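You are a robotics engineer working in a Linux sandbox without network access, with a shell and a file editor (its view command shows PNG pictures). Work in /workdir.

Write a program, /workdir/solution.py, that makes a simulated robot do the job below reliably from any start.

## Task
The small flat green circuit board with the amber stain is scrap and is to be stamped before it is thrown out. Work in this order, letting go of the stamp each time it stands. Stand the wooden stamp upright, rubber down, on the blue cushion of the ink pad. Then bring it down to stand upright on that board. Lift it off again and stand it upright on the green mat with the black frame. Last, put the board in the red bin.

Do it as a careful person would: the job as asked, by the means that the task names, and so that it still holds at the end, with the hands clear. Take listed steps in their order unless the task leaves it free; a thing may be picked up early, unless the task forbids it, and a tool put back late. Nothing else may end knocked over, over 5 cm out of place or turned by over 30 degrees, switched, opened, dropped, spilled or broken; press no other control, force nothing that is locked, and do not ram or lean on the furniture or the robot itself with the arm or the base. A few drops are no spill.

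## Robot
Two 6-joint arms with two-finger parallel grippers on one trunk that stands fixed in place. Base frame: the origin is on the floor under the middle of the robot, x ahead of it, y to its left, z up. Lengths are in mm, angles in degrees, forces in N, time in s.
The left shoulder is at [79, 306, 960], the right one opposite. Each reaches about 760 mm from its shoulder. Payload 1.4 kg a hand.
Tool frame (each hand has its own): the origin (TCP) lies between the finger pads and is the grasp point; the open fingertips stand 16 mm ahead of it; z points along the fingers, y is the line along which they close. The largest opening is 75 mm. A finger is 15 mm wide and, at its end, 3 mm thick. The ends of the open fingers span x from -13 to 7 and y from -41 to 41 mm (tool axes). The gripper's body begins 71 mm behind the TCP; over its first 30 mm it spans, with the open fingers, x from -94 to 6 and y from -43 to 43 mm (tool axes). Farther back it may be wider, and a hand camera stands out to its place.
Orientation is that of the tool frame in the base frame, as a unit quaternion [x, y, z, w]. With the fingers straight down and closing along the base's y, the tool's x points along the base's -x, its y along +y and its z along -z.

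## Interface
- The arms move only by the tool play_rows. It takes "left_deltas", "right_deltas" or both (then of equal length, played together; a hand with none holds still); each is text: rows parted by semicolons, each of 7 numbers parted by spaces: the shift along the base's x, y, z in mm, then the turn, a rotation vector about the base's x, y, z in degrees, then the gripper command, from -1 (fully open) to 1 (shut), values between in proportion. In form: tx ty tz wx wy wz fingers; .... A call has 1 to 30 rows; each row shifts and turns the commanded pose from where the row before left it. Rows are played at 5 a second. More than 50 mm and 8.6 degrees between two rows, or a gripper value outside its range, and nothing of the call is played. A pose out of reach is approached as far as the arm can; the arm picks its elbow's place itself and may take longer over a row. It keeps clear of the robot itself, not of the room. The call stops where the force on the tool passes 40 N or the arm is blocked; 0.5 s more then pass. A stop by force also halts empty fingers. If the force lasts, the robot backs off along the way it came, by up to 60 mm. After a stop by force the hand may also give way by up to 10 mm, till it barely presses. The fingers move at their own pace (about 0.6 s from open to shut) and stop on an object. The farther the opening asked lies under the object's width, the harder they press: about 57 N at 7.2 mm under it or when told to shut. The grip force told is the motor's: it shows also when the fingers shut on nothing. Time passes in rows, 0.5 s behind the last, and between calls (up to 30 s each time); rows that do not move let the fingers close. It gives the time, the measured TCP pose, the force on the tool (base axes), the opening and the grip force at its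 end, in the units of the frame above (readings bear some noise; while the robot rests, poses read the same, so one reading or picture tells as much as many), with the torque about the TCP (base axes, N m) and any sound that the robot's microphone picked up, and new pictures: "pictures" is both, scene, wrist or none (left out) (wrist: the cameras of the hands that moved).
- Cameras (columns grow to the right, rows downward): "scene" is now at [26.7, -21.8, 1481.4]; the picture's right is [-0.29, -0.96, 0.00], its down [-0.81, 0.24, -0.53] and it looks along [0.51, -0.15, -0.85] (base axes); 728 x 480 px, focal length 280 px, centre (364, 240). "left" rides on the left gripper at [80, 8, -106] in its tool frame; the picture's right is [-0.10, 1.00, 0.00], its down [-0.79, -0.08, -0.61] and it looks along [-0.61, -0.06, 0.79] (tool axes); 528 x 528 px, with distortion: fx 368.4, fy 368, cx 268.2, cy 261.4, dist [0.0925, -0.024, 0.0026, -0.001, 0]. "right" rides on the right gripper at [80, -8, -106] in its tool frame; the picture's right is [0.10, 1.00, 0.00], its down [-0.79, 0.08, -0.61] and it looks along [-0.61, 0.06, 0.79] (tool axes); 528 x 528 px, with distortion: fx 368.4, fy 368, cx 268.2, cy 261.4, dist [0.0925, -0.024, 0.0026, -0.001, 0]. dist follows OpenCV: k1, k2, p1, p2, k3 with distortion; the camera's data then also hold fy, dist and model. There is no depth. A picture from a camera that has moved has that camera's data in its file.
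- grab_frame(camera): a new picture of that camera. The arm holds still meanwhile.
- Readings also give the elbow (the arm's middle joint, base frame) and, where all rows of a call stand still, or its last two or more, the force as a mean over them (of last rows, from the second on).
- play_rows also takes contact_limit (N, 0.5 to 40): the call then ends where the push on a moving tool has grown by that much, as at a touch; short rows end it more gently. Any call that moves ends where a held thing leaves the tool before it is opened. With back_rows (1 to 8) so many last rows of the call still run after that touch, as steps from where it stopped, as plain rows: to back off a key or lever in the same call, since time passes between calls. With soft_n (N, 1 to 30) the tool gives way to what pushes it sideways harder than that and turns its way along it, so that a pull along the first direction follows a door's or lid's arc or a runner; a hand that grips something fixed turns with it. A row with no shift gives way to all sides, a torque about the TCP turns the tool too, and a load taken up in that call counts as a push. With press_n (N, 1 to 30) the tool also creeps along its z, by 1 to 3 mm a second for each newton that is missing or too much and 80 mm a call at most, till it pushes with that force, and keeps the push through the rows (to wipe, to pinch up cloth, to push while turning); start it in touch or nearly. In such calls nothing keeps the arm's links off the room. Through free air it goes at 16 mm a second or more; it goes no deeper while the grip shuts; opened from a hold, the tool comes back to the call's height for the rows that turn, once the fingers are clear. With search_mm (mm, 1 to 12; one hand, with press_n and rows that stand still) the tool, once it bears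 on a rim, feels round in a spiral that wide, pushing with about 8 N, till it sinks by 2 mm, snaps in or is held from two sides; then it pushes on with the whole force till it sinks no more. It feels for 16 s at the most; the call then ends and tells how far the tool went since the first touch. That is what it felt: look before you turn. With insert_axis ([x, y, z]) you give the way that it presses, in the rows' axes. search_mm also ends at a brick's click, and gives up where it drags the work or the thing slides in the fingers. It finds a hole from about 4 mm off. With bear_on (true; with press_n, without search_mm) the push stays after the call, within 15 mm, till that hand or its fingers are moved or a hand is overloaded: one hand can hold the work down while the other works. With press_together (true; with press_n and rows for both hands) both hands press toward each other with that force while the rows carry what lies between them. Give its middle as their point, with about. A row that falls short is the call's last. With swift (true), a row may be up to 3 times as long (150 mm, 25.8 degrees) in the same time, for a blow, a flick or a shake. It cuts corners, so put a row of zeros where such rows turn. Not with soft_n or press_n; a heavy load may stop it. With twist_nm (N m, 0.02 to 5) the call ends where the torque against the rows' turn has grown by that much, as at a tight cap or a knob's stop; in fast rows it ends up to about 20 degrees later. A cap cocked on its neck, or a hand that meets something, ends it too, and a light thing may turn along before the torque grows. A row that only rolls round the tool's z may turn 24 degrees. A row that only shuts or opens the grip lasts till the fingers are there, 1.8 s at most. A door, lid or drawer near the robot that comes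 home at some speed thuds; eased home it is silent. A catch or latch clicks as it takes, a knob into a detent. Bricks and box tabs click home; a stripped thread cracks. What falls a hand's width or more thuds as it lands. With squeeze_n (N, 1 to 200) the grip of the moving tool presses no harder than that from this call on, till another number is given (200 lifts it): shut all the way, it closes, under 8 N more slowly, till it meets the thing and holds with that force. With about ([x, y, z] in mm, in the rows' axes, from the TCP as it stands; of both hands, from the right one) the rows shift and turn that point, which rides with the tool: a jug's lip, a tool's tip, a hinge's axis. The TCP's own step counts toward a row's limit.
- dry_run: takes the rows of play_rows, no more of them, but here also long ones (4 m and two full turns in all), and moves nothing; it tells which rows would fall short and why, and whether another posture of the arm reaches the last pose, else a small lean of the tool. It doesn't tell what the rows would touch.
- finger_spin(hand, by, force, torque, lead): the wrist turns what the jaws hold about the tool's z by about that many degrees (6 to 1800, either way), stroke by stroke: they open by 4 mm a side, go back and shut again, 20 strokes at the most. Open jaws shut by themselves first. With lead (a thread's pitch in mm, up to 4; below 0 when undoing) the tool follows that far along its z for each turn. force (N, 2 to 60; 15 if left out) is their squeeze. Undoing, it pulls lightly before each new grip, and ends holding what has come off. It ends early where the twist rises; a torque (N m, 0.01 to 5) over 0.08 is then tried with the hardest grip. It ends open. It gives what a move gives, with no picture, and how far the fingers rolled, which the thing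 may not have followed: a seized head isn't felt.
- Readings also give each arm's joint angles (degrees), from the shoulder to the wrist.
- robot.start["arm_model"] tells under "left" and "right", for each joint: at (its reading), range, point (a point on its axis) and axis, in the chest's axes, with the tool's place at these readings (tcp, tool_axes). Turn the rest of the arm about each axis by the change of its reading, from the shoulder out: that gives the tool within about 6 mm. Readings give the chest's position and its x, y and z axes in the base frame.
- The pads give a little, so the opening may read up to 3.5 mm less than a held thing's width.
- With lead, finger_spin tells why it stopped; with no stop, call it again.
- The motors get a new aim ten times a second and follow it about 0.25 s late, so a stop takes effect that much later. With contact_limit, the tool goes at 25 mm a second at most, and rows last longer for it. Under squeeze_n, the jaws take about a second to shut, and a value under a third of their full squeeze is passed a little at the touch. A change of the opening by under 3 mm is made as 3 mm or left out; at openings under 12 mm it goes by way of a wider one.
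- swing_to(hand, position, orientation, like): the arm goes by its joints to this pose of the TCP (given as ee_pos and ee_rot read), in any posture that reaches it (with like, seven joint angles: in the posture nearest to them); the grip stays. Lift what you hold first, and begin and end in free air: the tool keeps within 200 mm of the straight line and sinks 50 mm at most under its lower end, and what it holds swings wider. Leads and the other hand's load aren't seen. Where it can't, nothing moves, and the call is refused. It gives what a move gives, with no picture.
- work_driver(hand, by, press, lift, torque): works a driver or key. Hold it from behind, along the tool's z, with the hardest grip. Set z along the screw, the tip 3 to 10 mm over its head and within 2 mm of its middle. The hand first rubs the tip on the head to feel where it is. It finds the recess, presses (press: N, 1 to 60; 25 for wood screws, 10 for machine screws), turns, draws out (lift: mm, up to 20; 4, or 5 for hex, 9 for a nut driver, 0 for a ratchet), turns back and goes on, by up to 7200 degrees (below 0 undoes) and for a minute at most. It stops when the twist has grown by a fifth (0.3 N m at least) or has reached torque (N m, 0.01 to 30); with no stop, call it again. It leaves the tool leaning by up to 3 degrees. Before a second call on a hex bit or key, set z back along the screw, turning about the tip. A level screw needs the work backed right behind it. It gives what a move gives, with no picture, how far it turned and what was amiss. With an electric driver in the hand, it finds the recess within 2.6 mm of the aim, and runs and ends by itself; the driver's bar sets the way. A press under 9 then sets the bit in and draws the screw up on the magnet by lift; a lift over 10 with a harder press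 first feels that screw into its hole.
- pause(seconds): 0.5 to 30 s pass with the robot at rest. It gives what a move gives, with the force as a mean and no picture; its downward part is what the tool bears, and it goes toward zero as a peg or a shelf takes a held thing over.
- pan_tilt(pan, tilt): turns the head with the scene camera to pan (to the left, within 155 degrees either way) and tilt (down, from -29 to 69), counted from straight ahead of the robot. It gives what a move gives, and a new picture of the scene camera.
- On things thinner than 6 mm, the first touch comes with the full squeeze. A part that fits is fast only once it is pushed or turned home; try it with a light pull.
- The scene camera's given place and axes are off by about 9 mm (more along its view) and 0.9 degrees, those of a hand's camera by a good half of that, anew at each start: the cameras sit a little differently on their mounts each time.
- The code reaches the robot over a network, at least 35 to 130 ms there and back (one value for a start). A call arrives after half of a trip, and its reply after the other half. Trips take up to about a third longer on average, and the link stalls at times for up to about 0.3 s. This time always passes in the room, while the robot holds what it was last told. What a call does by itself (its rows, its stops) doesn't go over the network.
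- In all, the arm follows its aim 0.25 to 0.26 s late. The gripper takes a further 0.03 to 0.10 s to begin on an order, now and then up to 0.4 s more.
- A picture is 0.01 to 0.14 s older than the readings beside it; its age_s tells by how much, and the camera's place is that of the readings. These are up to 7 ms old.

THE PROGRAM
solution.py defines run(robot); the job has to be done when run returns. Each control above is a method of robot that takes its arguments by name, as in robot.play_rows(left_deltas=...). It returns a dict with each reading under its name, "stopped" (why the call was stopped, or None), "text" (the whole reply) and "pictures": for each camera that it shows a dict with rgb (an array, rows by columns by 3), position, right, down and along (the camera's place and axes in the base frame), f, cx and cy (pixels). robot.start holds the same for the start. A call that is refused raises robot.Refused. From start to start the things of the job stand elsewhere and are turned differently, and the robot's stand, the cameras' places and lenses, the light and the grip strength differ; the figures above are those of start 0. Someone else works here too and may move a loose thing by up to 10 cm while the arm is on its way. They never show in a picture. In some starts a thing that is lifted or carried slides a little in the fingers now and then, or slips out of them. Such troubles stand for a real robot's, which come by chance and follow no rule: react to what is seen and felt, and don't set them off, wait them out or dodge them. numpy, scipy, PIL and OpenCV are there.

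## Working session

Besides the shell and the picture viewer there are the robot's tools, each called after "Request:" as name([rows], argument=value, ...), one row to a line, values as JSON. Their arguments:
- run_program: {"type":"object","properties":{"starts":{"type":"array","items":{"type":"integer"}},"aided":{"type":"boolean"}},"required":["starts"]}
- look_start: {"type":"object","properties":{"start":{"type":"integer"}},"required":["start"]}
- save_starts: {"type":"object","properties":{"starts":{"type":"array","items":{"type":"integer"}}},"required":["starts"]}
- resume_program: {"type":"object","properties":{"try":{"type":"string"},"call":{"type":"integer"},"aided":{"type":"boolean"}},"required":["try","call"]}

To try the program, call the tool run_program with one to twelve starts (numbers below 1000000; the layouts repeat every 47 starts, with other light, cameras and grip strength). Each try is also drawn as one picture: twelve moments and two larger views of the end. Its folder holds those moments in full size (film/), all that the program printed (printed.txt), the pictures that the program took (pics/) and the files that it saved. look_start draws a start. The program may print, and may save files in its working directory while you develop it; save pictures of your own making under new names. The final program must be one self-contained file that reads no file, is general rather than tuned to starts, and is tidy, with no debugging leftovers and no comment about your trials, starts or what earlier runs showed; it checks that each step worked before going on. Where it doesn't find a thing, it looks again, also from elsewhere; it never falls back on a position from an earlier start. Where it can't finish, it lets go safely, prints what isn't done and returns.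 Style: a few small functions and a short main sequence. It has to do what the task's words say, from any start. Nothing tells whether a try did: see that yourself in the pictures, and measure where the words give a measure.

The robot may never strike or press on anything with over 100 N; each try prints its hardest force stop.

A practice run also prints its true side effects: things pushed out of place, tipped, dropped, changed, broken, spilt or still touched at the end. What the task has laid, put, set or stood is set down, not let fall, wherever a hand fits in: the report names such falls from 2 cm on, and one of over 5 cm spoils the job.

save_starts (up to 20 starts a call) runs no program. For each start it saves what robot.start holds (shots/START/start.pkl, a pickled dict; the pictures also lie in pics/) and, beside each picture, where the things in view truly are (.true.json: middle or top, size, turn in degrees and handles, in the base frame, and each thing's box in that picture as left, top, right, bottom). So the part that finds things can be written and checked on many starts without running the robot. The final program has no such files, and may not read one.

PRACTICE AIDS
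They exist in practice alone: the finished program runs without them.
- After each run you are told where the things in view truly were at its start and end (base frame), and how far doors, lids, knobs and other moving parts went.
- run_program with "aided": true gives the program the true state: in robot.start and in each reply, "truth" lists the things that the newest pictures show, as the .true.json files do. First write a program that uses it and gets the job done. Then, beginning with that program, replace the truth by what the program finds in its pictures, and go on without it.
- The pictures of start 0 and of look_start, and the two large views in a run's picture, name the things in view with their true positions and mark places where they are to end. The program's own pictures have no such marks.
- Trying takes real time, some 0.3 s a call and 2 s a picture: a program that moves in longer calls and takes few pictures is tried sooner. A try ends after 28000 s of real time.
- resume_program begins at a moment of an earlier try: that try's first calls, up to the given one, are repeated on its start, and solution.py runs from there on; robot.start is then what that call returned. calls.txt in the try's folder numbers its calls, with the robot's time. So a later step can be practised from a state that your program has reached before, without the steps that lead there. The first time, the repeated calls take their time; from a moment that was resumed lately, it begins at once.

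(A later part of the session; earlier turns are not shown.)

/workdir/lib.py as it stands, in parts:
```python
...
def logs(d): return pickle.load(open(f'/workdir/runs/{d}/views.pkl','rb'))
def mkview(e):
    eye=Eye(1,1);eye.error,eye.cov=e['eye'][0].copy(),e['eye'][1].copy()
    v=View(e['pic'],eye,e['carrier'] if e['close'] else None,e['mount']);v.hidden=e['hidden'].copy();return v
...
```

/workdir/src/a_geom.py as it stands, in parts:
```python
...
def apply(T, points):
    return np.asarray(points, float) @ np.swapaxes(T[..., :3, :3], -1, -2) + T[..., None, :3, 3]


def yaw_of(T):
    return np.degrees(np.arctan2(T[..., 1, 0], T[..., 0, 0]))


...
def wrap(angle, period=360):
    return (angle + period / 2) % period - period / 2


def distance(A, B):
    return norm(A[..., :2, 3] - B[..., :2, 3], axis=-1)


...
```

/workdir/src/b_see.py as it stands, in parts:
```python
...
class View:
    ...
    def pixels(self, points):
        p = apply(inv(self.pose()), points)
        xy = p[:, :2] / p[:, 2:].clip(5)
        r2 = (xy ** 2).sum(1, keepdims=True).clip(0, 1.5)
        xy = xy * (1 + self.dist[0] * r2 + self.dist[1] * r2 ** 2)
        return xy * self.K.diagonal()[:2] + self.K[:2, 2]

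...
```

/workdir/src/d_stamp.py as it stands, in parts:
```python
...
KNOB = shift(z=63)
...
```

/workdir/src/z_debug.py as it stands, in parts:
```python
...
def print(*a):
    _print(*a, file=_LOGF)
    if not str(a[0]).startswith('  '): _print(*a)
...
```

```bash
cd /workdir && grep -n "" runs/033_start92/log.txt | sed -n '95,330p' | cut -c1-230
```

```text
95:   > 88 follow travel take_stamp [467.9 194.7 984.7] lag [-17.   22.    5.1   0.3   2.9   8. ] F [-6.7 -1.2 -0.9] w 74.9
96:   > 89 follow travel take_stamp [484.  175.1 979.4] lag [-0.9  2.4 -0.2  0.2  0.2  0.5] F [-4.7 -0.9 -0.4] w 74.9
97:  90 track stamp hand ov 0.94 [500.1  91.3 888.9] yaw 112 lean 2.0 err [-0.2 -9.6] -2 true z 890.0 tilt 0 
98:   > 91 follow move take_stamp [490.9 133.7 973.5] lag [ 0.7  0.8  5.9 -0.4 -0.7 -0.1] F [1.2 1.9 2.6] w 74.9
99:  92 track stamp hand ov 0.87 [501.6  90.9 890.1] yaw 112 lean 1.7 err [  1.5 -10.2] -2 true z 890.0 tilt 0 
100:   > 93 follow move settle [499.4  96.5 961.9] lag [ 0.6  1.5  6.3 -0.5 -0.7 -0.1] F [0.3 1.9 2.7] w 74.9
101:   > 94 follow move settle [499.3  95.5 954.7] lag [ 1.   1.9  4.8 -0.4 -0.6  0. ] F [-4.7  0.   0.6] w 74.9
102:  95 track stamp hand ov 0.87 [502.7  94.4 891.7] yaw 110 lean 1.8 err [ 2.6 -7.2] -4 true z 890.0 tilt 0 
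103:   > 96 follow move settle [497.9  96.7 953.4] lag [-1.6  0.4  1.9 -0.3 -0.2  0. ] F [-3.5 -0.9 -0.7] w 74.9
104:   > 97 follow move settle [499.4  97.6 955.7] lag [-1.9  0.3  0.9 -0.   0.2  0.2] F [-3.7 -0.3 -0.6] w 74.9
105:  98 track stamp hand ov 0.88 [503.6  96.6 891.9] yaw 110 lean 2.2 err [ 3.5 -5.4] -4 true z 890.0 tilt 0 
106:   > 99 follow move settle [500.7  99.2 955.9] lag [-1.5  0.4  0.9 -0.   0.   0.3] F [-5.7 -0.5  0.1] w 74.9
107:   > 100 grip take_stamp stand_stamp [501.9  99.  956.4] lag [-0.3  0.2  1.4  0.1 -0.3  0.1] F [-1.6 -1.2  0.7] w 29.8
108:   > 101 follow move take_stamp [499.5  99.2 967.2] lag [ -2.7   0.4 -11.8   0.4   1.4   0. ] F [ 0.3  0.2 -3.6] w 29.8
109:  102 track stamp hand ov 0.89 [499.6  95.4 902.8] yaw 112 lean 0.9 err [ 3.1 -6. ] -2 true z 899.0 tilt 2 
110:  place [32.8 13. ] 90 spare 9.0 ease 2.4
111:   > 104 follow travel set_stamp [ 753.5  132.3 1001.1] lag [-1.6  2.6  0.8  0.2 -0.1 -0.4] F [-8.4  3.4 -1.5] w 29.8
112:  # 105 play_rows None left hand out of reach, approached as far as the arm can: row 2 (row 2: the arm is stretched; short by 9.0 mm and 0.0 degrees)
113:   > 105 follow move settle [763.  129.8 986.5] lag [-5.9  2.8  6.3  0.3  0.2 -0.2] F [-2.7  1.1  0.9] w 29.8
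114:Setback: the left arm stopped: out of reach.
115:   > 107 follow travel let_go [503.3  98.9 985.7] lag [ 1.1  0.1  0.7 -0.   0.6  0.9] F [ 1.8 -0.4  1.1] w 29.8
116:   > 108 follow let_go let_go [502.7  99.1 959.7] lag [ 0.5  0.3  4.7 -0.2  0.3  0.9] F [-0.6 -0.6  2.5] w 29.8
117:   > 109 grip let_go let_go [503.6  98.3 959.1] lag [ 1.4 -0.5  4.1 -0.4 -0.6  0.6] F [2.  0.1 1.3] w 74.6
118:   > 110 follow let_go let_go [484.6 171.2 974. ] lag [-1.2 -1.2 -7.9  0.1  1.6  0.2] F [ 0.9 -0.7 -2.8] w 74.6
119:   > 111 grip let_go let_go [ 190.8 -530.1 1079.3] lag [ 0.8 -0.1 -0.7  0.3  0.   0.3] F [-0.5 -0.3  0. ] w 74.9
120:   > 113 follow travel park [ 207.4  508.8 1074.8] lag [ 17.4 -21.2  -5.1   0.4  -3.1  -7.6] F [-2.9 -2.2 -5.3] w 74.6
121:   > 114 follow travel park [ 191.6  528.1 1080.1] lag [ 1.6 -1.9  0.2  0.5 -0.2 -0.3] F [-0.7 -1.2 -2.7] w 74.6
122:  115 find stamp head ov 0.84 [504.4  96.3 884.3] yaw 112 lean 3.9 err [ 4.2 -5.2] -1 true z 890.0 tilt 0 
123:  115 track stamp head ov 0.75 [507.   97.9 887.9] yaw 114 lean 8.5 err [ 4.  -4.9] 1 true z 890.0 tilt 0 
124:  plan mat left 2.53 tilt 73 5
125:   > 117 follow travel take_stamp [466.8 193.1 986.1] lag [-15.9  21.7   6.3  -0.3   2.9   8.3] F [-2.9 -1.5  0. ] w 74.6
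126:   > 118 follow travel take_stamp [482.9 173.5 981.2] lag [ 0.2  2.1  1.4 -0.2  0.   1.1] F [-2.8 -0.9 -1. ] w 74.6
127:  119 track stamp hand ov 0.94 [499.3  92.6 889.5] yaw 110 lean 2.2 err [ 0.1 -8.3] -3 true z 890.0 tilt 0 
128:   > 120 follow move take_stamp [490.1 133.8 976.1] lag [ 1.3  1.6  7.7 -0.8 -0.7  0.3] F [0.4 0.6 2.3] w 74.6
129:  121 track stamp hand ov 0.88 [500.8  90.5 890.4] yaw 111 lean 1.7 err [ 1.7 -9.9] -2 true z 890.0 tilt 0 
130:   > 122 follow move settle [498.5  94.8 963.8] lag [ 0.5  0.7  7.9 -0.8 -0.7  0.3] F [1.5 1.  1.7] w 74.6
131:   > 123 follow move settle [496.5  93.7 952.4] lag [-1.   0.2  3.7 -0.8  0.1  0.5] F [-4.1  0.5  0.3] w 74.6
132:   > 124 follow move settle [498.5  93.7 954.3] lag [-0.4 -0.2  2.5 -0.6  0.2  0.4] F [-4.  -0.5 -0.5] w 74.6
133:  125 track stamp hand ov 0.88 [501.9  93.4 892.2] yaw 110 lean 2.0 err [ 2.7 -7.2] -3 true z 890.0 tilt 0 
134:   > 126 follow move settle [499.5  95.6 955.8] lag [-0.4 -0.8  2.2 -0.3  0.2  0.3] F [-7.5  0.  -0.6] w 74.6
135:   > 127 follow move settle [500.8  96.1 957.1] lag [ 1.4 -1.2  1.8 -0.2  0.2  0.4] F [-1.3 -1.2 -0.2] w 74.6
136:  128 track stamp hand ov 0.89 [503.1  94.7 892.2] yaw 112 lean 1.9 err [ 3.9 -5.6] -1 true z 890.0 tilt 0 
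137:   > 129 follow move settle [500.5  98.5 956.6] lag [ 0.1 -0.6  1.3 -0.2  0.4  0.4] F [-3.7 -1.8  0.5] w 74.6
138:   > 130 grip take_stamp stand_stamp [501.6  98.1 957.5] lag [ 1.2 -1.   2.2 -0.3  0.1  0.4] F [ 0.6 -0.5 -0.5] w 29.3
139:   > 131 follow move take_stamp [499.   98.6 968.6] lag [ -1.4  -0.5 -10.7  -0.    1.7   0.5] F [ 0.3 -0.3 -2.4] w 29.3
140:  132 track stamp hand ov 0.90 [499.   95.1 903.5] yaw 112 lean 1.1 err [ 3.7 -6.4] -1 true z 899.0 tilt 3 
141:  place [32.8 13. ] 90 spare 9.0 ease 2.0
142:  # 134 play_rows stopped in row 10 (left hand): the held thing left the tool; the commanded pose is now the measured one 
143:   > 134 follow travel set_stamp [638.3 118.2 994. ] lag [-116.7   -9.5   -6.9    0.4   -0.8  -30.9] F [ 0.1 -0.4  0.5] w 0.0
144:Setback: the left arm stopped: stopped in row 10 (left hand): the held thing left the tool; the commanded pose is now the measured one.
145:   > 135 grip let_go let_go [638.3 118.3 993.9] lag [ 0.   0.1 -0.1  0.   0.   0. ] F [-0.5 -0.2  0.5] w 74.9
146:   > 136 follow let_go let_go [ 597.4  150.4 1026.2] lag [ 3.8 -2.8 -2.3 -0.1  0.1  0.2] F [ 4.3 -1.8  0.4] w 74.9
147:   > 137 grip let_go let_go [ 190.6 -529.8 1079.4] lag [ 0.6  0.2 -0.6  0.3  0.   0.3] F [ 0.3 -0.7  0.4] w 74.9
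148:   > 139 follow travel park [ 190.2  527.6 1077.6] lag [ 0.2 -2.4 -2.3  0.  -0.  -0.1] F [-0.3 -1.5 -2.5] w 74.9
149:  140 find stamp head ov 0.64 [573.1 115.7 896.7] yaw -51 lean 89.2 err [ 5.9 -5.9] 4 true z 884.0 tilt 84 
150:  140 track stamp head ov 0.77 [573. 116. 896.] yaw -51 lean 88.3 err [ 5.9 -5.7] 4 true z 884.0 tilt 84 
151:  141 find stamp head ov 0.63 [572.6 115.7 897. ] yaw -50 lean 89.1 err [ 5.6 -6.1] 5 true z 884.0 tilt 84 
152:  141 track stamp head ov 0.77 [572.5 115.9 896.3] yaw -51 lean 88.0 err [ 5.4 -5.9] 4 true z 884.0 tilt 84 
153:  plan board left 0.48 tilt 65 5
154:   > 143 follow travel take_stamp [ 476.6  288.8 1095. ] lag [-17.4 230.3 119.  -23.9 -16.1  51.2] F [-5.9  2.1 -3.7] w 74.9
155:   > 144 follow travel take_stamp [492.8  59.1 978.5] lag [-1.2  0.6  2.5 -0.5  0.   0.6] F [-3.8  4.  -1.3] w 74.9
156:  145 track stamp hand ov 0.85 [570.1 113.3 900.1] yaw -56 lean 85.9 err [ 0.9 -5.6] -1 true z 884.0 tilt 84 
157:   > 146 follow move take_stamp [501.6  66.3 950.5] lag [-0.4 -2.1  5.1 -0.4 -0.3  0.3] F [ 0.6 -1.3  1.7] w 74.9
158:  147 track stamp hand ov 0.84 [570.9 114.7 900.9] yaw -56 lean 85.8 err [ 1.8 -4.3] -1 true z 884.0 tilt 84 
159:   > 148 follow move settle [517.2  75.3 917.6] lag [ 0.5 -2.3  8.1 -0.4 -0.9  0.4] F [-0.3 -1.   2.1] w 74.9
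160:   > 149 follow move settle [517.6  75.7 914.6] lag [ 1.4 -4.  12.3 -0.4 -1.6  0.2] F [ 1.7 -3.   4.2] w 74.9
161:   > 150 follow move settle [518.1  76.  914.2] lag [ 2.7 -5.4 16.5 -0.2 -2.3 -0.2] F [ 0.7 -3.9  5.2] w 74.9
162:   > 151 follow move settle [518.1  75.9 914. ] lag [ 3.9 -6.9 20.5 -0.1 -3.1 -0.5] F [ 1.3 -3.2  6.5] w 74.9
163:  152 track stamp hand ov 0.69 [570.5 113.9 901.2] yaw -55 lean 85.7 err [ 1.5 -5.3] -0 true z 884.0 tilt 84 
164:   > 153 follow move settle [518.   75.9 913.8] lag [ 5.3 -7.3 23.8 -0.1 -3.8 -0.7] F [-0.4 -1.5  5.7] w 74.9
165:   > 154 follow move settle [518.1  76.1 913.8] lag [ 6.8 -7.6 23.8 -0.5 -4.  -0.8] F [-3.7  1.4  4. ] w 74.9
166:   > 155 follow move settle [518.1  76.2 913.9] lag [ 8.3 -7.8 23.9 -0.8 -4.4 -0.7] F [-3.2  1.6  3.7] w 74.9
167:   > 156 follow move settle [518.1  76.2 914. ] lag [ 9.7 -8.  24.  -1.2 -4.4 -0.6] F [-0.7  0.5  4.5] w 74.9
168:  157 track stamp hand ov 0.68 [570.1 113.8 901.2] yaw -55 lean 85.6 err [ 0.2 -5.4] -0 true z 884.0 tilt 84 
169:   > 158 follow move settle [517.9  76.1 914. ] lag [11.3 -8.3 23.9 -1.4 -4.4 -0.7] F [-0.8  0.1  4.9] w 74.9
170:   > 159 follow move settle [517.8  76.  914. ] lag [12.8 -8.6 23.9 -1.6 -4.5 -0.7] F [ 3.  -2.5  5.1] w 74.9
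171:   > 160 follow move settle [516.1  77.6 913.6] lag [12.6 -7.4 23.5 -1.3 -4.4 -0.4] F [ 1.1 -0.3  5.2] w 74.9
172:   > 161 follow move settle [516.   77.5 913.5] lag [12.4 -6.4 23.4 -1.1 -4.6 -0.3] F [ 2.7 -2.4  5.8] w 74.9
173:   > 162 grip take_stamp stand_stamp [511.7  81.5 911. ] lag [ 8.1 -2.4 20.9 -0.  -3.6 -0. ] F [ 1.7 -2.4  4.9] w 29.0
174:   > 163 follow move take_stamp [503.3  83.6 915.6] lag [-0.4  0.7  1.5  0.7 -0.6 -0.3] F [-4.   3.3 -1.2] w 29.0
175:  164 track stamp hand ov 0.62 [549.9 113.2 896.9] yaw -60 lean 53.3 err [ -0.1 -13. ] 2 true z 884.0 tilt 82 
176:  place [0. 0.] -90 spare 20.0 ease 27.5
177:   > 166 follow travel approach [499.6 169.1 997.1] lag [-0.3 -2.2 -6.4  0.7  0.9 -0.3] F [ 5.2 -1.3  2. ] w 29.0
178:  167 find board hand ov 0.98 [497.2  83.6 884.9] yaw 116 lean 0.0 err [ 1.2 -4.4] -3 true z 885.0 tilt 0 [ 2.3  0.3 -1.3 -1.8]
179:   > 169 follow travel approach [497.7  64.9 979.7] lag [-5.3  0.3 -0.7  0.4  0.7 -0.3] F [-4.6  3.  -2.8] w 29.0
180:  170 track board hand ov 0.99 [500.4  81.  885.5] yaw 116 lean 0.3 err [ 4.4 -7. ] -3 true z 885.0 tilt 0 [ 2.3  0.3 -1.3 -1.8]
181:   > 171 follow move settle [504.8  60.5 972.2] lag [-1.5 -1.8  6.1 -0.2 -0.4 -0.2] F [0.1 0.1 1.4] w 29.0
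182:   > 172 follow move settle [505.5  62.4 963. ] lag [-2.2 -1.6  2.4  0.1  0.3 -0.1] F [-2.4  1.6 -0.8] w 29.0
183:   > 173 follow move settle [507.3  61.4 963.5] lag [-1.1 -2.5  0.1  0.   0.4 -0.1] F [ 3.7 -2.4  2.6] w 29.0
184:   > 174 follow move settle [507.3  61.6 963.5] lag [-0.2 -3.2 -2.3 -0.   0.5 -0. ] F [ 2.3 -2.4  1.7] w 29.0
185:  175 track stamp hand ov 0.85 [498.1  91.6 901.1] yaw 33 lean 32.5 err [ 5.6 -4.3] -3 true z 888.0 tilt 33 
186:  place [0. 0.] 0 spare 35.0 ease 32.5
187:   > 177 follow travel approach [449.7  42.9 992.7] lag [-1.6  0.7 -0.9 -0.6  0.6 -0.6] F [-2.   4.5 -1.2] w 29.0
188:  178 find board hand ov 0.98 [497.8  84.8 884.9] yaw 117 lean 0.0 err [ 1.8 -3.2] -2 true z 885.0 tilt 0 [ 1.   0.8 -1.1 -5.3]
189:   > 180 follow travel approach [491.7  81.3 990.1] lag [-0.2 -1.9 -7.1  0.4  0.8  0. ] F [ 2.5 -4.8  0.3] w 29.0
190:  181 track board hand ov 0.98 [497.5  88.3 885.3] yaw 117 lean 0.2 err [1.5 0.3] -2 true z 885.0 tilt 0 [ 1.   0.8 -1.1 -5.3]
191:   > 182 follow move settle [489.9  83.8 977.3] lag [-1.6 -2.7 -5.2  0.2  0.8 -0.4] F [ 3.2 -3.7  0. ] w 29.0
192:   > 183 follow move settle [491.   85.7 978.1] lag [-2.  -3.2 -9.2  0.3  1.2 -0.5] F [ 2.6 -3.8  0.5] w 29.0
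193:   > 184 follow move settle [491.   85.9 980.8] lag [ -2.5  -3.7 -10.4   0.2   1.4  -0.7] F [ 2.5 -3.6  0.7] w 29.0
194:  185 track stamp hand ov 0.86 [496.5  87.3 907.7] yaw 117 lean 0.2 err [1.4 1.2] -2 true z 908.0 tilt 0 
195:   > 186 follow move touch_down [492.8  87.  979. ] lag [-1.3 -2.9 -2.1 -0.2  0.6 -0.6] F [ 0.6 -1.7  1. ] w 29.0
196:   > 187 follow move touch_down [493.2  87.1 974.8] lag [-0.9 -2.8  1.7 -0.5  0.4 -0.6] F [-1.1 -0.1  1.6] w 29.0
197:   > 188 follow move touch_down [492.9  87.2 971.5] lag [-1.2 -2.7  2.4 -0.6  0.2 -0.5] F [-0.8 -1.1  1.1] w 29.0
198:   > 189 follow move touch_down [492.3  87.6 967.9] lag [-1.8 -2.3  2.8 -0.6  0.3 -0.5] F [-0.3 -0.4  1.8] w 29.0
199:   > 190 follow move touch_down [492.5  87.5 963. ] lag [-1.6 -2.4  1.9 -0.5  0.4 -0.6] F [ 0.  -1.7  0.4] w 29.0
200:   > 191 follow move touch_down [493.7  86.9 962.4] lag [-0.4 -3.   5.3 -0.7 -0.3 -0.4] F [ 0.1 -2.   3.7] w 29.0
201:   > 192 follow move touch_down [494.6  87.  962.3] lag [ 0.5 -2.9  9.2 -0.8 -0.6 -0.3] F [ 0.2 -0.8  2.7] w 29.0
202:  goal [497.5  88.3 889.3] touched at -0.11762285237887227
203:   > 193 follow relax set_stamp [494.2  86.3 962.6] lag [-0.4 -0.7  0.3 -0.  -0.  -0.2] F [ 0.  -0.2  0.2] w 29.0
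204:   > 194 grip set_stamp stand_stamp [494.4  86.4 962.6] lag [-0.2 -0.6  0.3 -0.  -0.  -0.2] F [-0.8 -1.2  1. ] w 74.9
205:   > 195 follow move set_stamp [430.2  52.6 989.3] lag [ -1.   -1.5 -10.1   0.7   1.2  -0.3] F [ 1.5 -0.1 -2.5] w 74.9
206:   > 197 follow travel park [ 189.8  529.1 1084.1] lag [-0.2 -0.9 -1.2  0.3 -0.3  0.2] F [-0.3 -2.1 -3.6] w 74.9
207:  198 find stamp head ov 0.82 [508.7  83.8 883.1] yaw 117 lean 3.8 err [ 5.4 -4.2] -3 true z 890.0 tilt 0 
208:  198 track stamp head ov 0.75 [509.9  84.7 886.6] yaw 115 lean 7.6 err [ 4.1 -4.2] -5 true z 890.0 tilt 0 
209:  stands board spare 21.9
210:  TRUE board spare 31.0 tilt 0
211:  plan mat left 3.09 tilt 73 5
212:   > 200 follow travel take_stamp [467.5 180.9 986.4] lag [-17.7  20.7   4.2   0.2   3.2   8.1] F [-5.7 -2.2 -0.6] w 74.9
213:   > 201 follow travel take_stamp [484.4 161.5 981.5] lag [-0.8  1.3 -0.7  0.3  0.   0.7] F [-4.6 -1.9 -0.1] w 74.9
214:  202 track stamp hand ov 0.83 [505.3  64.5 879.4] yaw 121 lean 2.6 err [  3.6 -24.1] 1 true z 890.0 tilt 0 
215:   > 203 follow move take_stamp [496.  103.9 968.5] lag [ 0.8  0.6  5.7 -0.3 -0.6 -0.3] F [-4.9  1.1  1.8] w 74.9
216:  204 track stamp hand ov 0.85 [504.2  81.7 885.8] yaw 116 lean 3.1 err [ 2.  -7.1] -4 true z 890.0 tilt 0 
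217:Setback: the stamp is not where it was.
218:   > 205 grip let_go let_go [496.  103.9 968.1] lag [ 0.8  0.6  5.3 -0.3 -0.6 -0.3] F [-0.3  0.4  0.8] w 74.9
219:   > 206 follow let_go let_go [480.9 156.9 985.8] lag [ -1.4  -2.2 -10.    0.4   1.5   0.3] F [ 0.4 -0.5 -3. ] w 74.9
220:   > 207 grip let_go let_go [ 190.5 -529.7 1079.2] lag [ 0.5  0.3 -0.8  0.3  0.2  0.2] F [-0.4  0.3 -0.2] w 74.9
221:   > 209 follow travel park [ 205.9  509.2 1078. ] lag [ 15.9 -20.8  -7.3  -0.4  -3.1  -7.8] F [-1.4 -1.6 -3.8] w 74.9
222:   > 210 follow travel park [ 190.2  528.6 1083.6] lag [ 0.2 -1.4 -1.7 -0.2 -0.2 -0.5] F [ 0.5 -0.6 -2.3] w 74.9
223:  211 find stamp head ov 0.81 [508.6  83.7 883.1] yaw 118 lean 3.6 err [ 5.4 -4.3] -2 true z 890.0 tilt 0 
224:  211 track stamp head ov 0.75 [509.8  84.8 886.7] yaw 115 lean 7.5 err [ 4.2 -4.2] -5 true z 890.0 tilt 0 
225:  plan mat left 3.52 tilt 73 5
226:   > 213 follow travel take_stamp [468.9 181.2 987.4] lag [-16.6  21.2   4.9   0.5   3.1   7.9] F [-6.5 -0.5 -2.1] w 74.9
227:   > 214 follow travel take_stamp [485.1 161.3 981.4] lag [-0.4  1.3 -1.1  0.4  0.   0.6] F [-4.  -1.9 -1.4] w 74.9
228:  215 track stamp hand ov 0.84 [505.6  61.2 878.9] yaw 124 lean 2.1 err [  3.7 -26.9] 4 true z 890.0 tilt 0 
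229:   > 216 follow move take_stamp [496.4 100.6 969.6] lag [ 1.2 -0.2  7.1 -0.3 -0.8 -0.2] F [0.  0.8 2.4] w 74.9
230:  217 track stamp hand ov 0.87 [504.7  80.4 885.8] yaw 119 lean 2.4 err [ 2.3 -7.4] -1 true z 890.0 tilt 0 
231:Setback: the stamp is not where it was.
232:   > 218 grip let_go let_go [496.3 100.6 969.4] lag [ 1.1 -0.2  6.9 -0.3 -0.7 -0.2] F [0.7 0.9 2.2] w 74.9
233:   > 219 follow let_go let_go [481.6 155.2 986.6] lag [-0.9 -1.3 -9.1  0.4  1.2  0.2] F [-0.5 -1.3 -2.2] w 74.9
234:   > 220 grip let_go let_go [ 190.5 -529.7 1079.2] lag [ 0.5  0.3 -0.8  0.3  0.2  0.2] F [0.  0.4 0. ] w 74.9
235:   > 222 follow travel park [ 206.6  507.6 1078.8] lag [ 16.6 -22.4  -6.5  -0.1  -3.   -7.9] F [-0.8 -2.3 -2.8] w 74.9
236:   > 223 follow travel park [ 191.1  528.  1082.9] lag [ 1.1 -2.  -2.4  0.  -0.1 -0.5] F [-0.3 -1.9 -2.7] w 74.9
237:  224 find stamp head ov 0.82 [508.8  83.7 883. ] yaw 118 lean 3.7 err [ 5.4 -4.3] -2 true z 890.0 tilt 0 
238:  224 track stamp head ov 0.76 [509.9  84.8 886.7] yaw 114 lean 7.7 err [ 4.1 -4.1] -6 true z 890.0 tilt 0 
239:  plan mat left 4.23 tilt 73 5
240:   > 226 follow travel take_stamp [469.5 182.1 987.6] lag [-17.   21.8   5.1   0.3   3.1   7.9] F [-2.6 -0.3  1.1] w 74.9
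241:   > 227 follow travel take_stamp [486.1 161.4 982. ] lag [-0.4  1.1 -0.5  0.2  0.2  0.4] F [-3.1 -1.2 -0.8] w 74.9
242:  228 track stamp hand ov 0.83 [505.1  63.2 879.6] yaw 123 lean 2.4 err [  3. -25.] 3 true z 890.0 tilt 0 
243:   > 229 follow move take_stamp [497.  102.  969.9] lag [ 2.  -0.8  6.8 -0.4 -0.6 -0.2] F [-0.3  1.2  1.7] w 74.9
244:  230 track stamp hand ov 0.87 [505.1  68.5 884.2] yaw 126 lean 1.6 err [  3.  -18.3] 6 true z 890.0 tilt 0 
245:   > 231 follow move settle [500.9  73.4 957.7] lag [-1.4  0.2  2.7 -0.3  0.1 -0.3] F [-1.8  1.3  1.3] w 74.9
246:   > 232 follow move settle [502.4  73.1 957.3] lag [-1.2  0.1  4.8 -0.2 -0.3 -0.3] F [-2.   0.6  0.7] w 74.9
247:   > 233 follow move settle [503.5  73.  955.9] lag [-0.  -0.1  5.4 -0.2 -0.7 -0.3] F [-0.6  1.3  1.2] w 74.9
248:  234 track stamp hand ov 0.86 [504.9  81.3 887. ] yaw 119 lean 2.9 err [ 2.4 -7. ] -1 true z 890.0 tilt 0 
249:Setback: the stamp is not where it was.
250:   > 235 grip let_go let_go [503.4  73.  955.8] lag [-0.1 -0.1  5.3 -0.2 -0.7 -0.4] F [-0.1  1.4  1. ] w 74.9
251:   > 236 follow let_go let_go [489.7 127.6 973.8] lag [ -1.7  -1.3 -10.1   0.5   1.4   0.3] F [-1.  -0.2 -2.7] w 74.9
252:   > 237 grip let_go let_go [ 190.5 -529.7 1079.2] lag [ 0.5  0.3 -0.8  0.3  0.2  0.2] F [ 0.1  0.2 -0.4] w 74.9
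253:   > 239 follow travel park [ 207.4  505.9 1077.2] lag [ 17.4 -24.1  -8.1   0.1  -3.2  -8. ] F [-1.7 -2.3 -6.2] w 74.9
254:   > 240 follow travel park [ 190.4  527.7 1082.8] lag [ 0.4 -2.3 -2.5 -0.2 -0.3 -0.4] F [-0.2 -2.9 -2.8] w 74.9
255:Not done: stand the stamp on the mat; put the board in the bin; leave the stamp on the mat.
256:end t 409.4 calls 240 cpu 70
```

View /workdir/runs/033_start92/film.png

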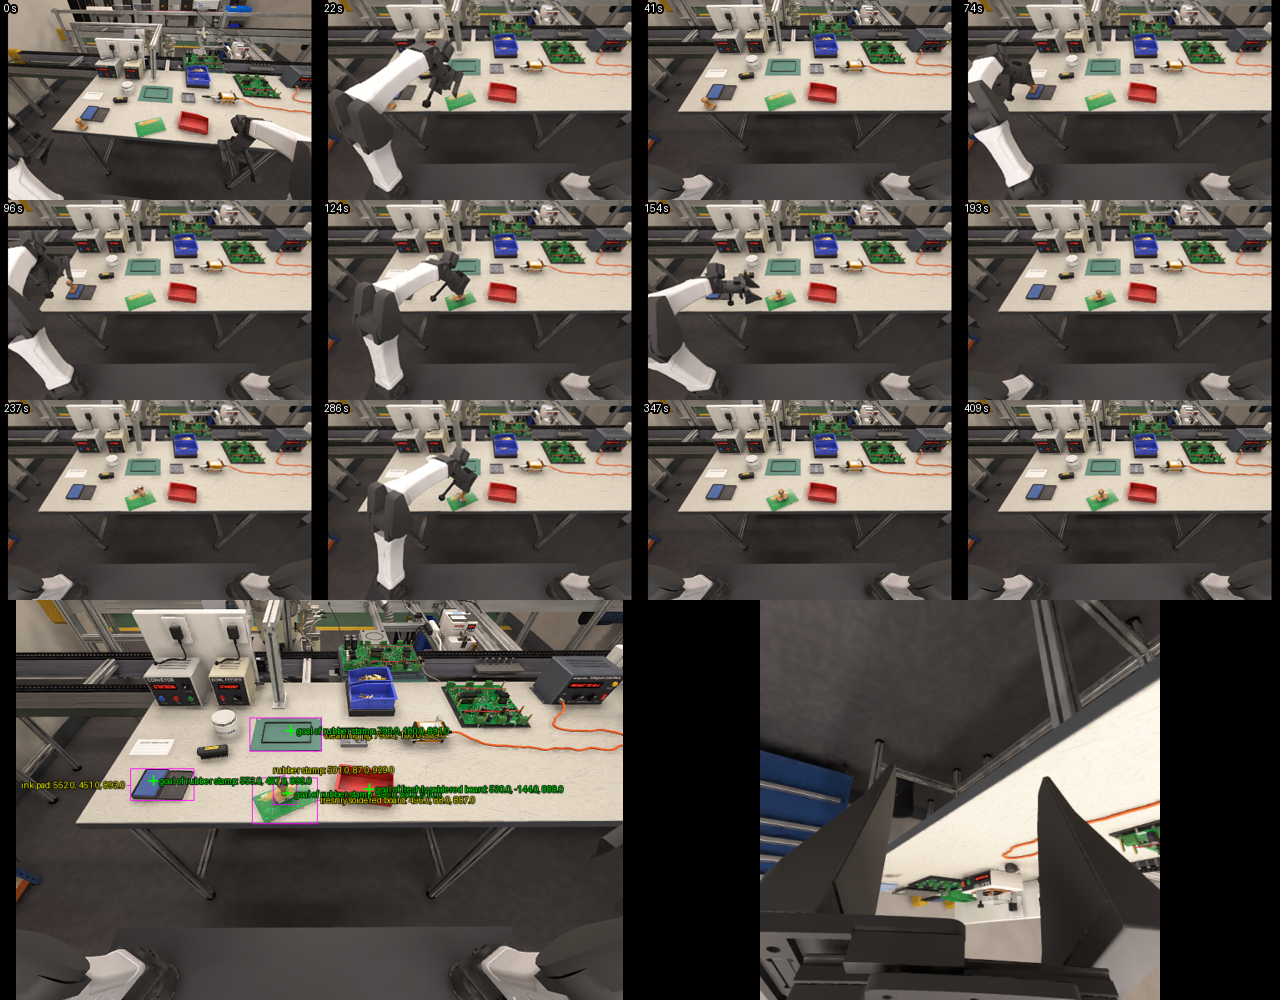

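```bash
cd /workdir && grep -l "left the tool" runs/*/log.txt; for f in $(grep -l "left the tool" runs/*/log.txt); do echo == $f; grep -B7 -A1 "# .*left the tool" $f | cut -c1-200; done; grep -h "^  plan mat" runs/02[0-9]*/log.txt runs/03*/log.txt | awk '{print $4, $6, $7}' | sort -n | tail -30 | tr '\n' ';'; echo;  grep -h "^  plan board" runs/02[0-9]*/log.txt runs/03*/log.txt | awk '{print $4, $6, $7}' | sort -n | tail -15 | tr '\n' ';'; echo;  grep -h "^  plan cushion" runs/02[0-9]*/log.txt runs/03*/log.txt | awk '{print $4, $6, $7}' | sort -n | tail -15 | tr '\n' ';'
```

```text
runs/030_start39/log.txt
runs/033_start92/log.txt
runs/033_start93/log.txt
== runs/030_start39/log.txt
   > 126 follow move settle [426.2 395.1 908.6] lag [18.8  1.  20.9  0.9 -4.3 -0.9] F [-3.2 -1.3  2.8] w 74.5
   > 127 follow move settle [426.2 395.1 908.6] lag [18.8  0.5 21.8  0.8 -4.3 -0.9] F [-3.4 -0.2  5.1] w 74.5
   > 128 follow move settle [426.2 395.1 908.6] lag [18.8  0.1 21.8  0.7 -4.3 -1. ] F [-2.1 -1.2  5.7] w 74.5
   > 129 grip take_stamp stand_stamp [424.  389.6 905.1] lag [16.6 -5.4 18.3 -0.7 -3.5 -1.6] F [-2.3 -0.2  5.2] w 29.5
   > 130 follow move take_stamp [413.7 390.5 909.7] lag [ 6.3 -5.  -1.1 -0.7 -0.3 -1.1] F [-0.3 -2.1 -2.6] w 29.5
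  131 track stamp hand ov 0.98 [476.  380.9 910.4] yaw -98 lean 86.8 err [3.4 0.3] -4 true z 884.0 tilt 86 
  place [0. 0.] -10 spare 11.0 ease -1.1
  # 133 play_rows stopped in row 10 (left hand): the held thing left the tool; the commanded pose is now the measured one 
   > 133 follow travel approach [393.5 364.2 960. ] lag [ 68.6 127.5 -31.1  66.9 -46.7 -77.1] F [0.1 0.4 0.2] w 0.0
== runs/033_start92/log.txt
   > 127 follow move settle [500.8  96.1 957.1] lag [ 1.4 -1.2  1.8 -0.2  0.2  0.4] F [-1.3 -1.2 -0.2] w 74.6
  128 track stamp hand ov 0.89 [503.1  94.7 892.2] yaw 112 lean 1.9 err [ 3.9 -5.6] -1 true z 890.0 tilt 0 
   > 129 follow move settle [500.5  98.5 956.6] lag [ 0.1 -0.6  1.3 -0.2  0.4  0.4] F [-3.7 -1.8  0.5] w 74.6
   > 130 grip take_stamp stand_stamp [501.6  98.1 957.5] lag [ 1.2 -1.   2.2 -0.3  0.1  0.4] F [ 0.6 -0.5 -0.5] w 29.3
   > 131 follow move take_stamp [499.   98.6 968.6] lag [ -1.4  -0.5 -10.7  -0.    1.7   0.5] F [ 0.3 -0.3 -2.4] w 29.3
  132 track stamp hand ov 0.90 [499.   95.1 903.5] yaw 112 lean 1.1 err [ 3.7 -6.4] -1 true z 899.0 tilt 3 
  place [32.8 13. ] 90 spare 9.0 ease 2.0
  # 134 play_rows stopped in row 10 (left hand): the held thing left the tool; the commanded pose is now the measured one 
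   > 134 follow travel set_stamp [638.3 118.2 994. ] lag [-116.7   -9.5   -6.9    0.4   -0.8  -30.9] F [ 0.1 -0.4  0.5] w 0.0
== runs/033_start93/log.txt
   > 102 follow move settle [ 578.3 -117.1  975.9] lag [ -1.6  -0.2 -10.8  -0.4   1.2   0. ] F [-0.1  0.1 -2.1] w 74.9
  103 track stamp hand ov 0.86 [ 591.2 -119.   902.1] yaw 125 lean 9.9 err [-4.7  5.2] -3 true z 890.0 tilt 0 
   > 104 follow move settle [ 578.2 -117.6  981.6] lag [ -2.   -1.  -10.5  -0.3   1.3  -0.2] F [ 0.3  0.4 -1.6] w 74.9
   > 105 grip take_stamp stand_stamp [ 578.8 -117.2  982.7] lag [-1.4 -0.6 -9.4 -0.5  1.  -0.2] F [3.5 0.4 0. ] w 29.3
   > 106 follow move take_stamp [ 578.  -117.6 1002.4] lag [ -2.2  -1.  -13.7  -0.6   1.3  -0.3] F [ 1.1  0.1 -3.2] w 29.3
  107 track stamp hand ov 0.87 [ 589.6 -119.8  922.3] yaw 125 lean 9.9 err [-5.1  3.8] -3 true z 909.0 tilt 0 
  place [ 0. 13.] 0 spare 24.0 ease 13.3
  # 109 play_rows stopped in row 10 (right hand): the held thing left the tool; the commanded pose is now the measured one 
   > 109 follow travel set_stamp [ 703.5  -58.4 1020.6] lag [-0.7 -2.7  2.4 -0.4 -0.5  0.3] F [3.4 1.9 1. ] w 0.0
0.33 60 -2;0.33 60 -2;0.33 60 -2;0.33 60 -2;0.35 60 -2;0.36 60 -2;0.36 60 -2;0.36 60 -2;0.4 60 -2;0.42 60 -2;0.43 60 -2;0.45 60 -2;0.45 65 -2;0.5 65 -2;0.51 65 -2;0.55 65 -2;0.62 65 5;0.62 65 5;0.77 65 5;0.98 65 5;1.05 65 5;1.11 60 5;1.19 70 5;1.22 70 5;1.27 70 5;2.44 73 5;2.53 73 5;3.09 73 5;3.52 73 5;4.23 73 5;
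0.16 45 -2;0.16 50 -2;0.17 40 -2;0.17 40 -2;0.17 45 -2;0.18 50 -2;0.2 50 -2;0.2 50 -2;0.2 50 -2;0.21 55 -2;0.48 65 5;8.0 None None;8.0 None None;8.0 None None;8.0 None None;
0.84 25 5;1.56 45 5;1.65 45 5;1.85 45 5;1.98 70 5;2.04 45 5;2.56 50 5;2.71 70 5;2.72 70 5;3.2 40 5;5.69 35 5;8.0 None None;8.0 None None;8.0 None None;8.0 None None;
```

```bash
cd /workdir && ls runs/033_start92/dbg | tr '\n' ' '; python3 -c "
import cv2,glob,numpy as np
fs=[glob.glob(f'runs/033_start92/dbg/{n:03d}_stamp*')[0] for n in (119,202,204,132)]
cv2.imwrite('/tmp/m.png',np.vstack([np.hstack([cv2.imread(f) for f in fs[:2]]),np.hstack([cv2.imread(f) for f in fs[2:]])]))"; cat t_plan.py; cat lib.py
```

```text
005_bin4_scene.jpg 005_board2_scene.jpg 005_cushion1_scene.jpg 005_mat3_scene.jpg 005_stamp0_scene.jpg 005_stamp5_scene.jpg 014_board6.jpg 014_board7.jpg 014_board8.jpg 017_bin13_scene.jpg 017_board11_scene.jpg 017_cushion10_scene.jpg 017_mat12_scene.jpg 017_stamp14_scene.jpg 017_stamp9_scene.jpg 018_bin19_scene.jpg 018_board17_scene.jpg 018_cushion16_scene.jpg 018_mat18_scene.jpg 018_stamp15_scene.jpg 018_stamp20_scene.jpg 021_stamp21.jpg 023_stamp22.jpg 026_stamp23.jpg 029_stamp24.jpg 032_cushion25.jpg 035_cushion26.jpg 038_stamp27.jpg 050_bin32_scene.jpg 050_board30_scene.jpg 050_cushion29_scene.jpg 050_mat31_scene.jpg 050_stamp28_scene.jpg 050_stamp33_scene.jpg 051_bin38_scene.jpg 051_board36_scene.jpg 051_cushion35_scene.jpg 051_mat37_scene.jpg 051_stamp34_scene.jpg 051_stamp39_scene.jpg 054_stamp40.jpg 056_stamp41.jpg 059_stamp42.jpg 062_stamp43.jpg 065_board44.jpg 068_board45.jpg 072_stamp46.jpg 085_bin51_scene.jpg 085_board49_scene.jpg 085_cushion48_scene.jpg 085_mat50_scene.jpg 085_stamp47_scene.jpg 085_stamp52_scene.jpg 086_bin57_scene.jpg 086_board55_scene.jpg 086_cushion54_scene.jpg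 086_mat56_scene.jpg 086_stamp53_scene.jpg 086_stamp58_scene.jpg 090_stamp59.jpg 092_stamp60.jpg 095_stamp61.jpg 098_stamp62.jpg 102_stamp63.jpg 115_bin68_scene.jpg 115_board66_scene.jpg 115_cushion65_scene.jpg 115_mat67_scene.jpg 115_stamp64_scene.jpg 115_stamp69_scene.jpg 119_stamp70.jpg 121_stamp71.jpg 125_stamp72.jpg 128_stamp73.jpg 132_stamp74.jpg 140_bin79_scene.jpg 140_board77_scene.jpg 140_cushion76_scene.jpg 140_mat78_scene.jpg 140_stamp75_scene.jpg 140_stamp80_scene.jpg 141_bin85_scene.jpg 141_board83_scene.jpg 141_cushion82_scene.jpg 141_mat84_scene.jpg 141_stamp81_scene.jpg 141_stamp86_scene.jpg 145_stamp87.jpg 147_stamp88.jpg 152_stamp89.jpg 157_stamp90.jpg 164_stamp91.jpg 167_board92.jpg 170_board93.jpg 175_stamp94.jpg 178_board95.jpg 181_board96.jpg 185_stamp97.jpg 198_bin102_scene.jpg 198_board100_scene.jpg 198_cushion99_scene.jpg 198_mat101_scene.jpg 198_stamp103_scene.jpg 198_stamp98_scene.jpg 202_stamp104.jpg 204_stamp105.jpg 211_bin110_scene.jpg 211_board108_scene.jpg 211_cushion107_scene.jpg 211_mat109_scene.jpg 211_stamp106_scene.jpg 211_stamp111_scene.jpg 215_stamp112.jpg 217_stamp113.jpg 224_bin118_scene.jpg 224_board116_scene.jpg 224_cushion115_scene.jpg 224_mat117_scene.jpg 224_stamp114_scene.jpg 224_stamp119_scene.jpg 228_stamp120.jpg 230_stamp121.jpg 234_stamp122.jpg import sys,pickle,json,time
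exec(''.join(open(f'src/{f}.py').read() for f in ('a_geom','b_see','c_arm','d_stamp','e_board')))
np.set_printoptions(precision=1,suppress=True,linewidth=200)
NM={'mat':'cleaning jig','board':'freshly soldered board','cushion':'ink pad','bin':'red reject bin','stamp':'rubber stamp'}
def tpose(T,k):
    t=[t for t in T if t['name']==NM[k] and ('top' in t)==(k=='cushion')]
    if not t: return None
    t=t[0];return shift(*t.get('top',t.get('centre'))[:2],BENCH)@turn(z=t['yaw'])@shift(x=-3.5*(k=='bin'))
class R: pass
def load(i):
    r=R();r.start=s=pickle.load(open(f'shots/{i}/start.pkl','rb'));T=json.load(open(f'shots/{i}/pics/000_scene.true.json'))['things']
    job=Job(r);v=View(s['pictures']['scene'],Eye(.1,.1))
    seen={k:P for k in NM if (P:=find(v,k)) is not None}
    job.ground=Ground(v,seen);job.things={k:tpose(T,k) for k in NM}|seen
    return job
if __name__=='__main__':
  _p=print
  for i in range(int(sys.argv[1]),47,2):
    job=load(i);job.ground.stamp=None;st=job.things['stamp'];out=[];t0=time.time()
    print=lambda *a:out.append(' '.join(map(str,a[2:])))
    for name in SURFACES:
        try: arm,grip=(job.things.update(stamp=st),job.tried.clear(),plan_stamp(job,name),setattr(job.ground,'stamp',None))[2]
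        except Trouble as e: break
        pl,m=places_on(name);st=job.things[name]@pl[(reach_risk(arm,job.ground,job.things[name]@pl@grip)+m).argmin()]
    _p(i,' | '.join(out),'%.1fs'%(time.time()-t0))
import sys,pickle,json,time,glob
exec(''.join(open(f'/workdir/src/{f}.py').read() for f in ('a_geom','b_see','c_arm','d_stamp','e_board')))
np.set_printoptions(precision=1,suppress=True,linewidth=200)
def logs(d): return pickle.load(open(f'/workdir/runs/{d}/views.pkl','rb'))
def mkview(e):
    eye=Eye(1,1);eye.error,eye.cov=e['eye'][0].copy(),e['eye'][1].copy()
    v=View(e['pic'],eye,e['carrier'] if e['close'] else None,e['mount']);v.hidden=e['hidden'].copy();return v
def tpose(t,k):
    return shift(*t.get('top',t.get('centre'))[:2],t['foot_top_z'][0] if k=='stamp' else BENCH)@turn(z=t['yaw'])@shift(x=-3.5*(k=='bin'))
def overlay(v,name,T=None,rays=None):
    im=(v.rgb.clip(0,1.27)*200).astype(np.uint8)[...,::-1].copy()
    for m,c in ((v.hidden,(0,255,255)),(v.coloured(name),(255,0,255)),(None if T is None else v.draw(SHAPES[name],T),(255,0,0))):
        if m is not None: cv2.drawContours(im,cv2.findContours(m.astype(np.uint8),cv2.RETR_LIST,1)[0],-1,c,1)
    if rays is not None:
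        for u in v.pixels(apply(v.pose(),np.c_[rays,np.ones(len(rays))]*100)): cv2.circle(im,tuple(u.round().astype(int)),1,(0,0,255),-1)
    return im
```

View /tmp/m.png

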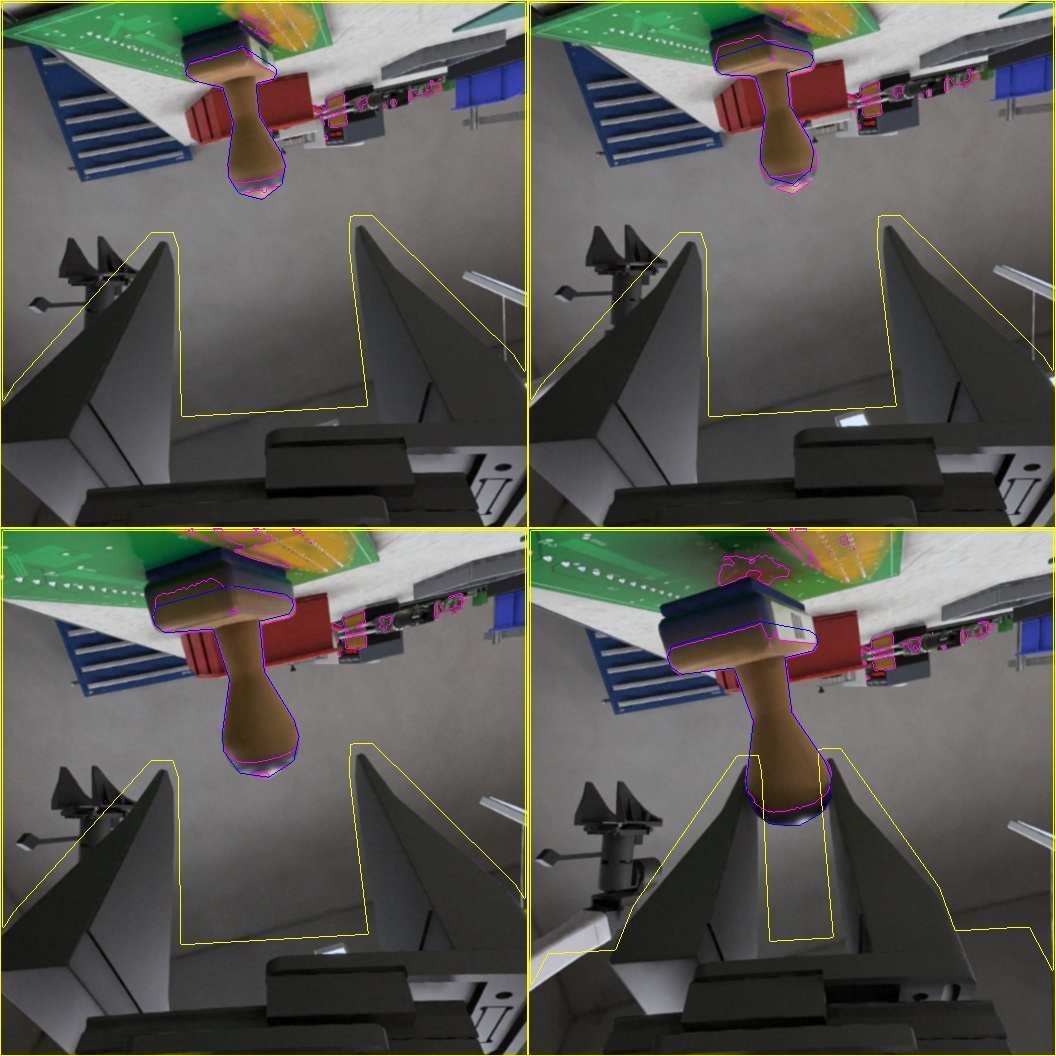

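```bash
cd /workdir && cat > t_cap.py <<'E'
from lib import *
ims=[]
for d in ['033_start92','033_start93','033_start77','033_start61','032_start38','032_start40']:
    L=[e for e in logs(d) if e['name']=='stamp' and e['close'] and e['T'] is not None]
    row=[]
    for e in [L[1],L[len(L)//2],L[-4],L[-3],L[-1]]:
        v=mkview(e);u,w=v.pixels(apply(e['T'],[[0,0,58]]))[0].astype(int)
        im=np.pad(e['pic']['rgb'],((100,100),(100,100),(0,0)))[w:w+200,u:u+200,::-1];row.append(im)
    ims.append(np.hstack(row))
cv2.imwrite('/tmp/m.png',np.vstack(ims))
E
python3 t_cap.py
```

```text
(no output)
```

View /tmp/m.png

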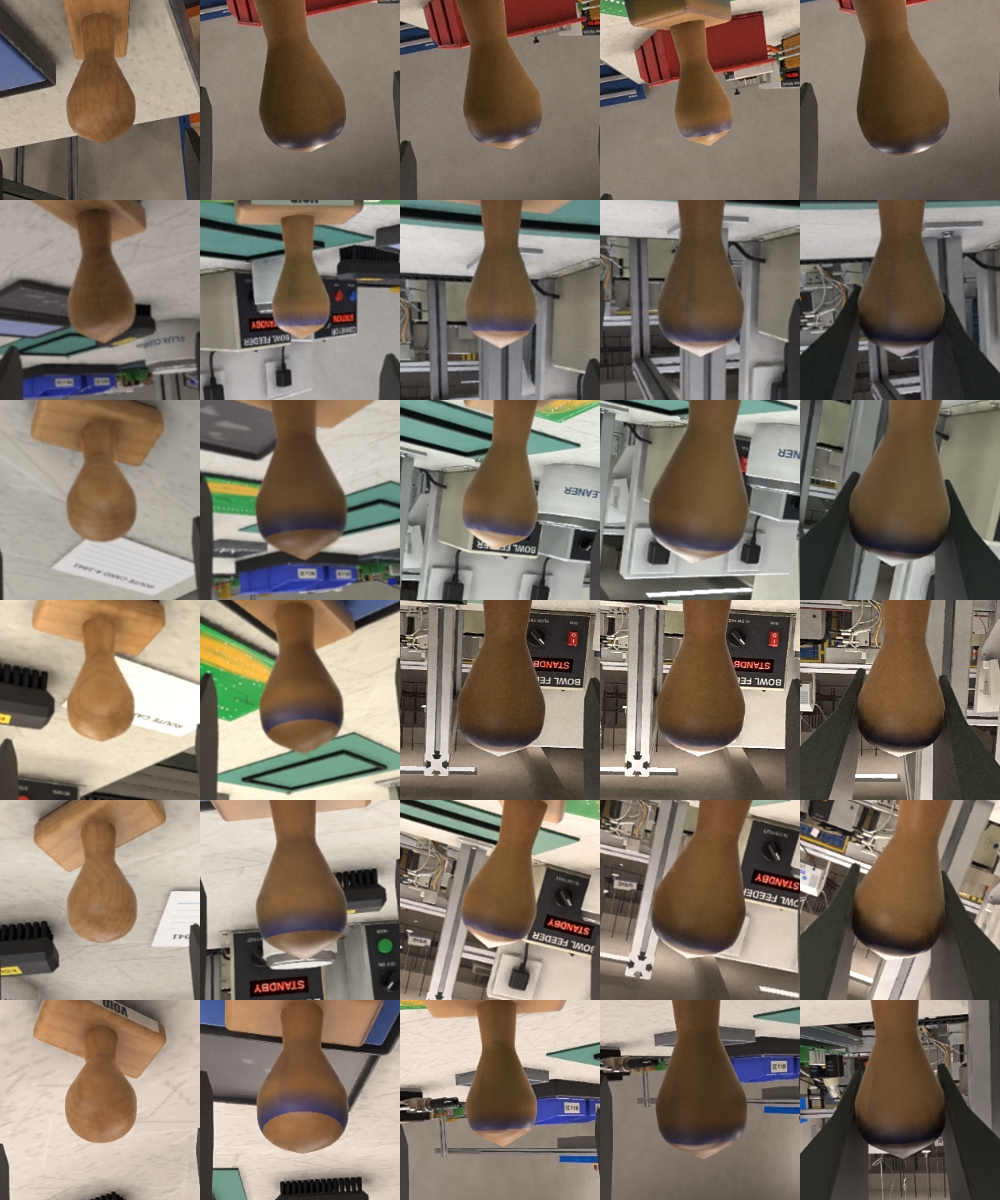

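```bash
cd /workdir && cat > t_succ.py <<'E'
from lib import *
import re
R=[]
for d in sorted(glob.glob('runs/02[3-9]*')+glob.glob('runs/03[23]*')):
    try: L=logs(d[5:])
    except Exception: continue
    prev=None;k=0
    for e in L:
        if e['name']=='stamp' and e['close'] and e['kind']=='track' and e['args'][1][0]==30:
            if e['T'] is None: print(d,e['n'],'None');continue
            if prev is not None:
                dd=(e['T']@KNOB-prev@KNOB)[:3,3];k+=1
                R.append((k,distance(e['T'],prev),dd[2],abs(wrap(yaw_of(e['T'])-yaw_of(prev)))))
                if R[-1][1]>9 or abs(dd[2])>6:print(d,e['n'],np.array(R[-1]))
            prev=e['T']
        else: prev=None;k=0
R=np.array(R)
for k in (1,2,3):
    r=R[R[:,0]==k];print(k,len(r),np.percentile(abs(r[:,1:]),(50,90,99),axis=0).T.ravel())
E
python3 t_succ.py
```

```text
runs/023_start24 105 None
runs/023_start37 115 None
runs/025_start24 112 None
runs/027_start40 54 [2.  3.9 7.2 0. ]
runs/027_start40 96 [  1.   17.4 -17.3   0.6]
runs/027_start40 105 None
runs/028_start43 60 None
runs/028_start43 72 [ 1.  39.2 12.4  3.3]
runs/028_start43 83 None
runs/029_start41 20 None
runs/033_start92 204 [ 1.  17.2  6.4  5.1]
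runs/033_start92 217 [ 1.  19.3  6.8  4.1]
runs/033_start92 234 [ 2.  12.8  2.8  6.9]
1 128 [ 2.1  4.5 18.8  0.8  2.5 10.9  0.4  1.1  3.9]
2 120 [1.6 4.  6.  0.7 1.8 3.  0.3 0.9 2.4]
3 56 [1.  2.3 3.6 0.5 1.2 2.1 0.2 0.6 1.7]
```

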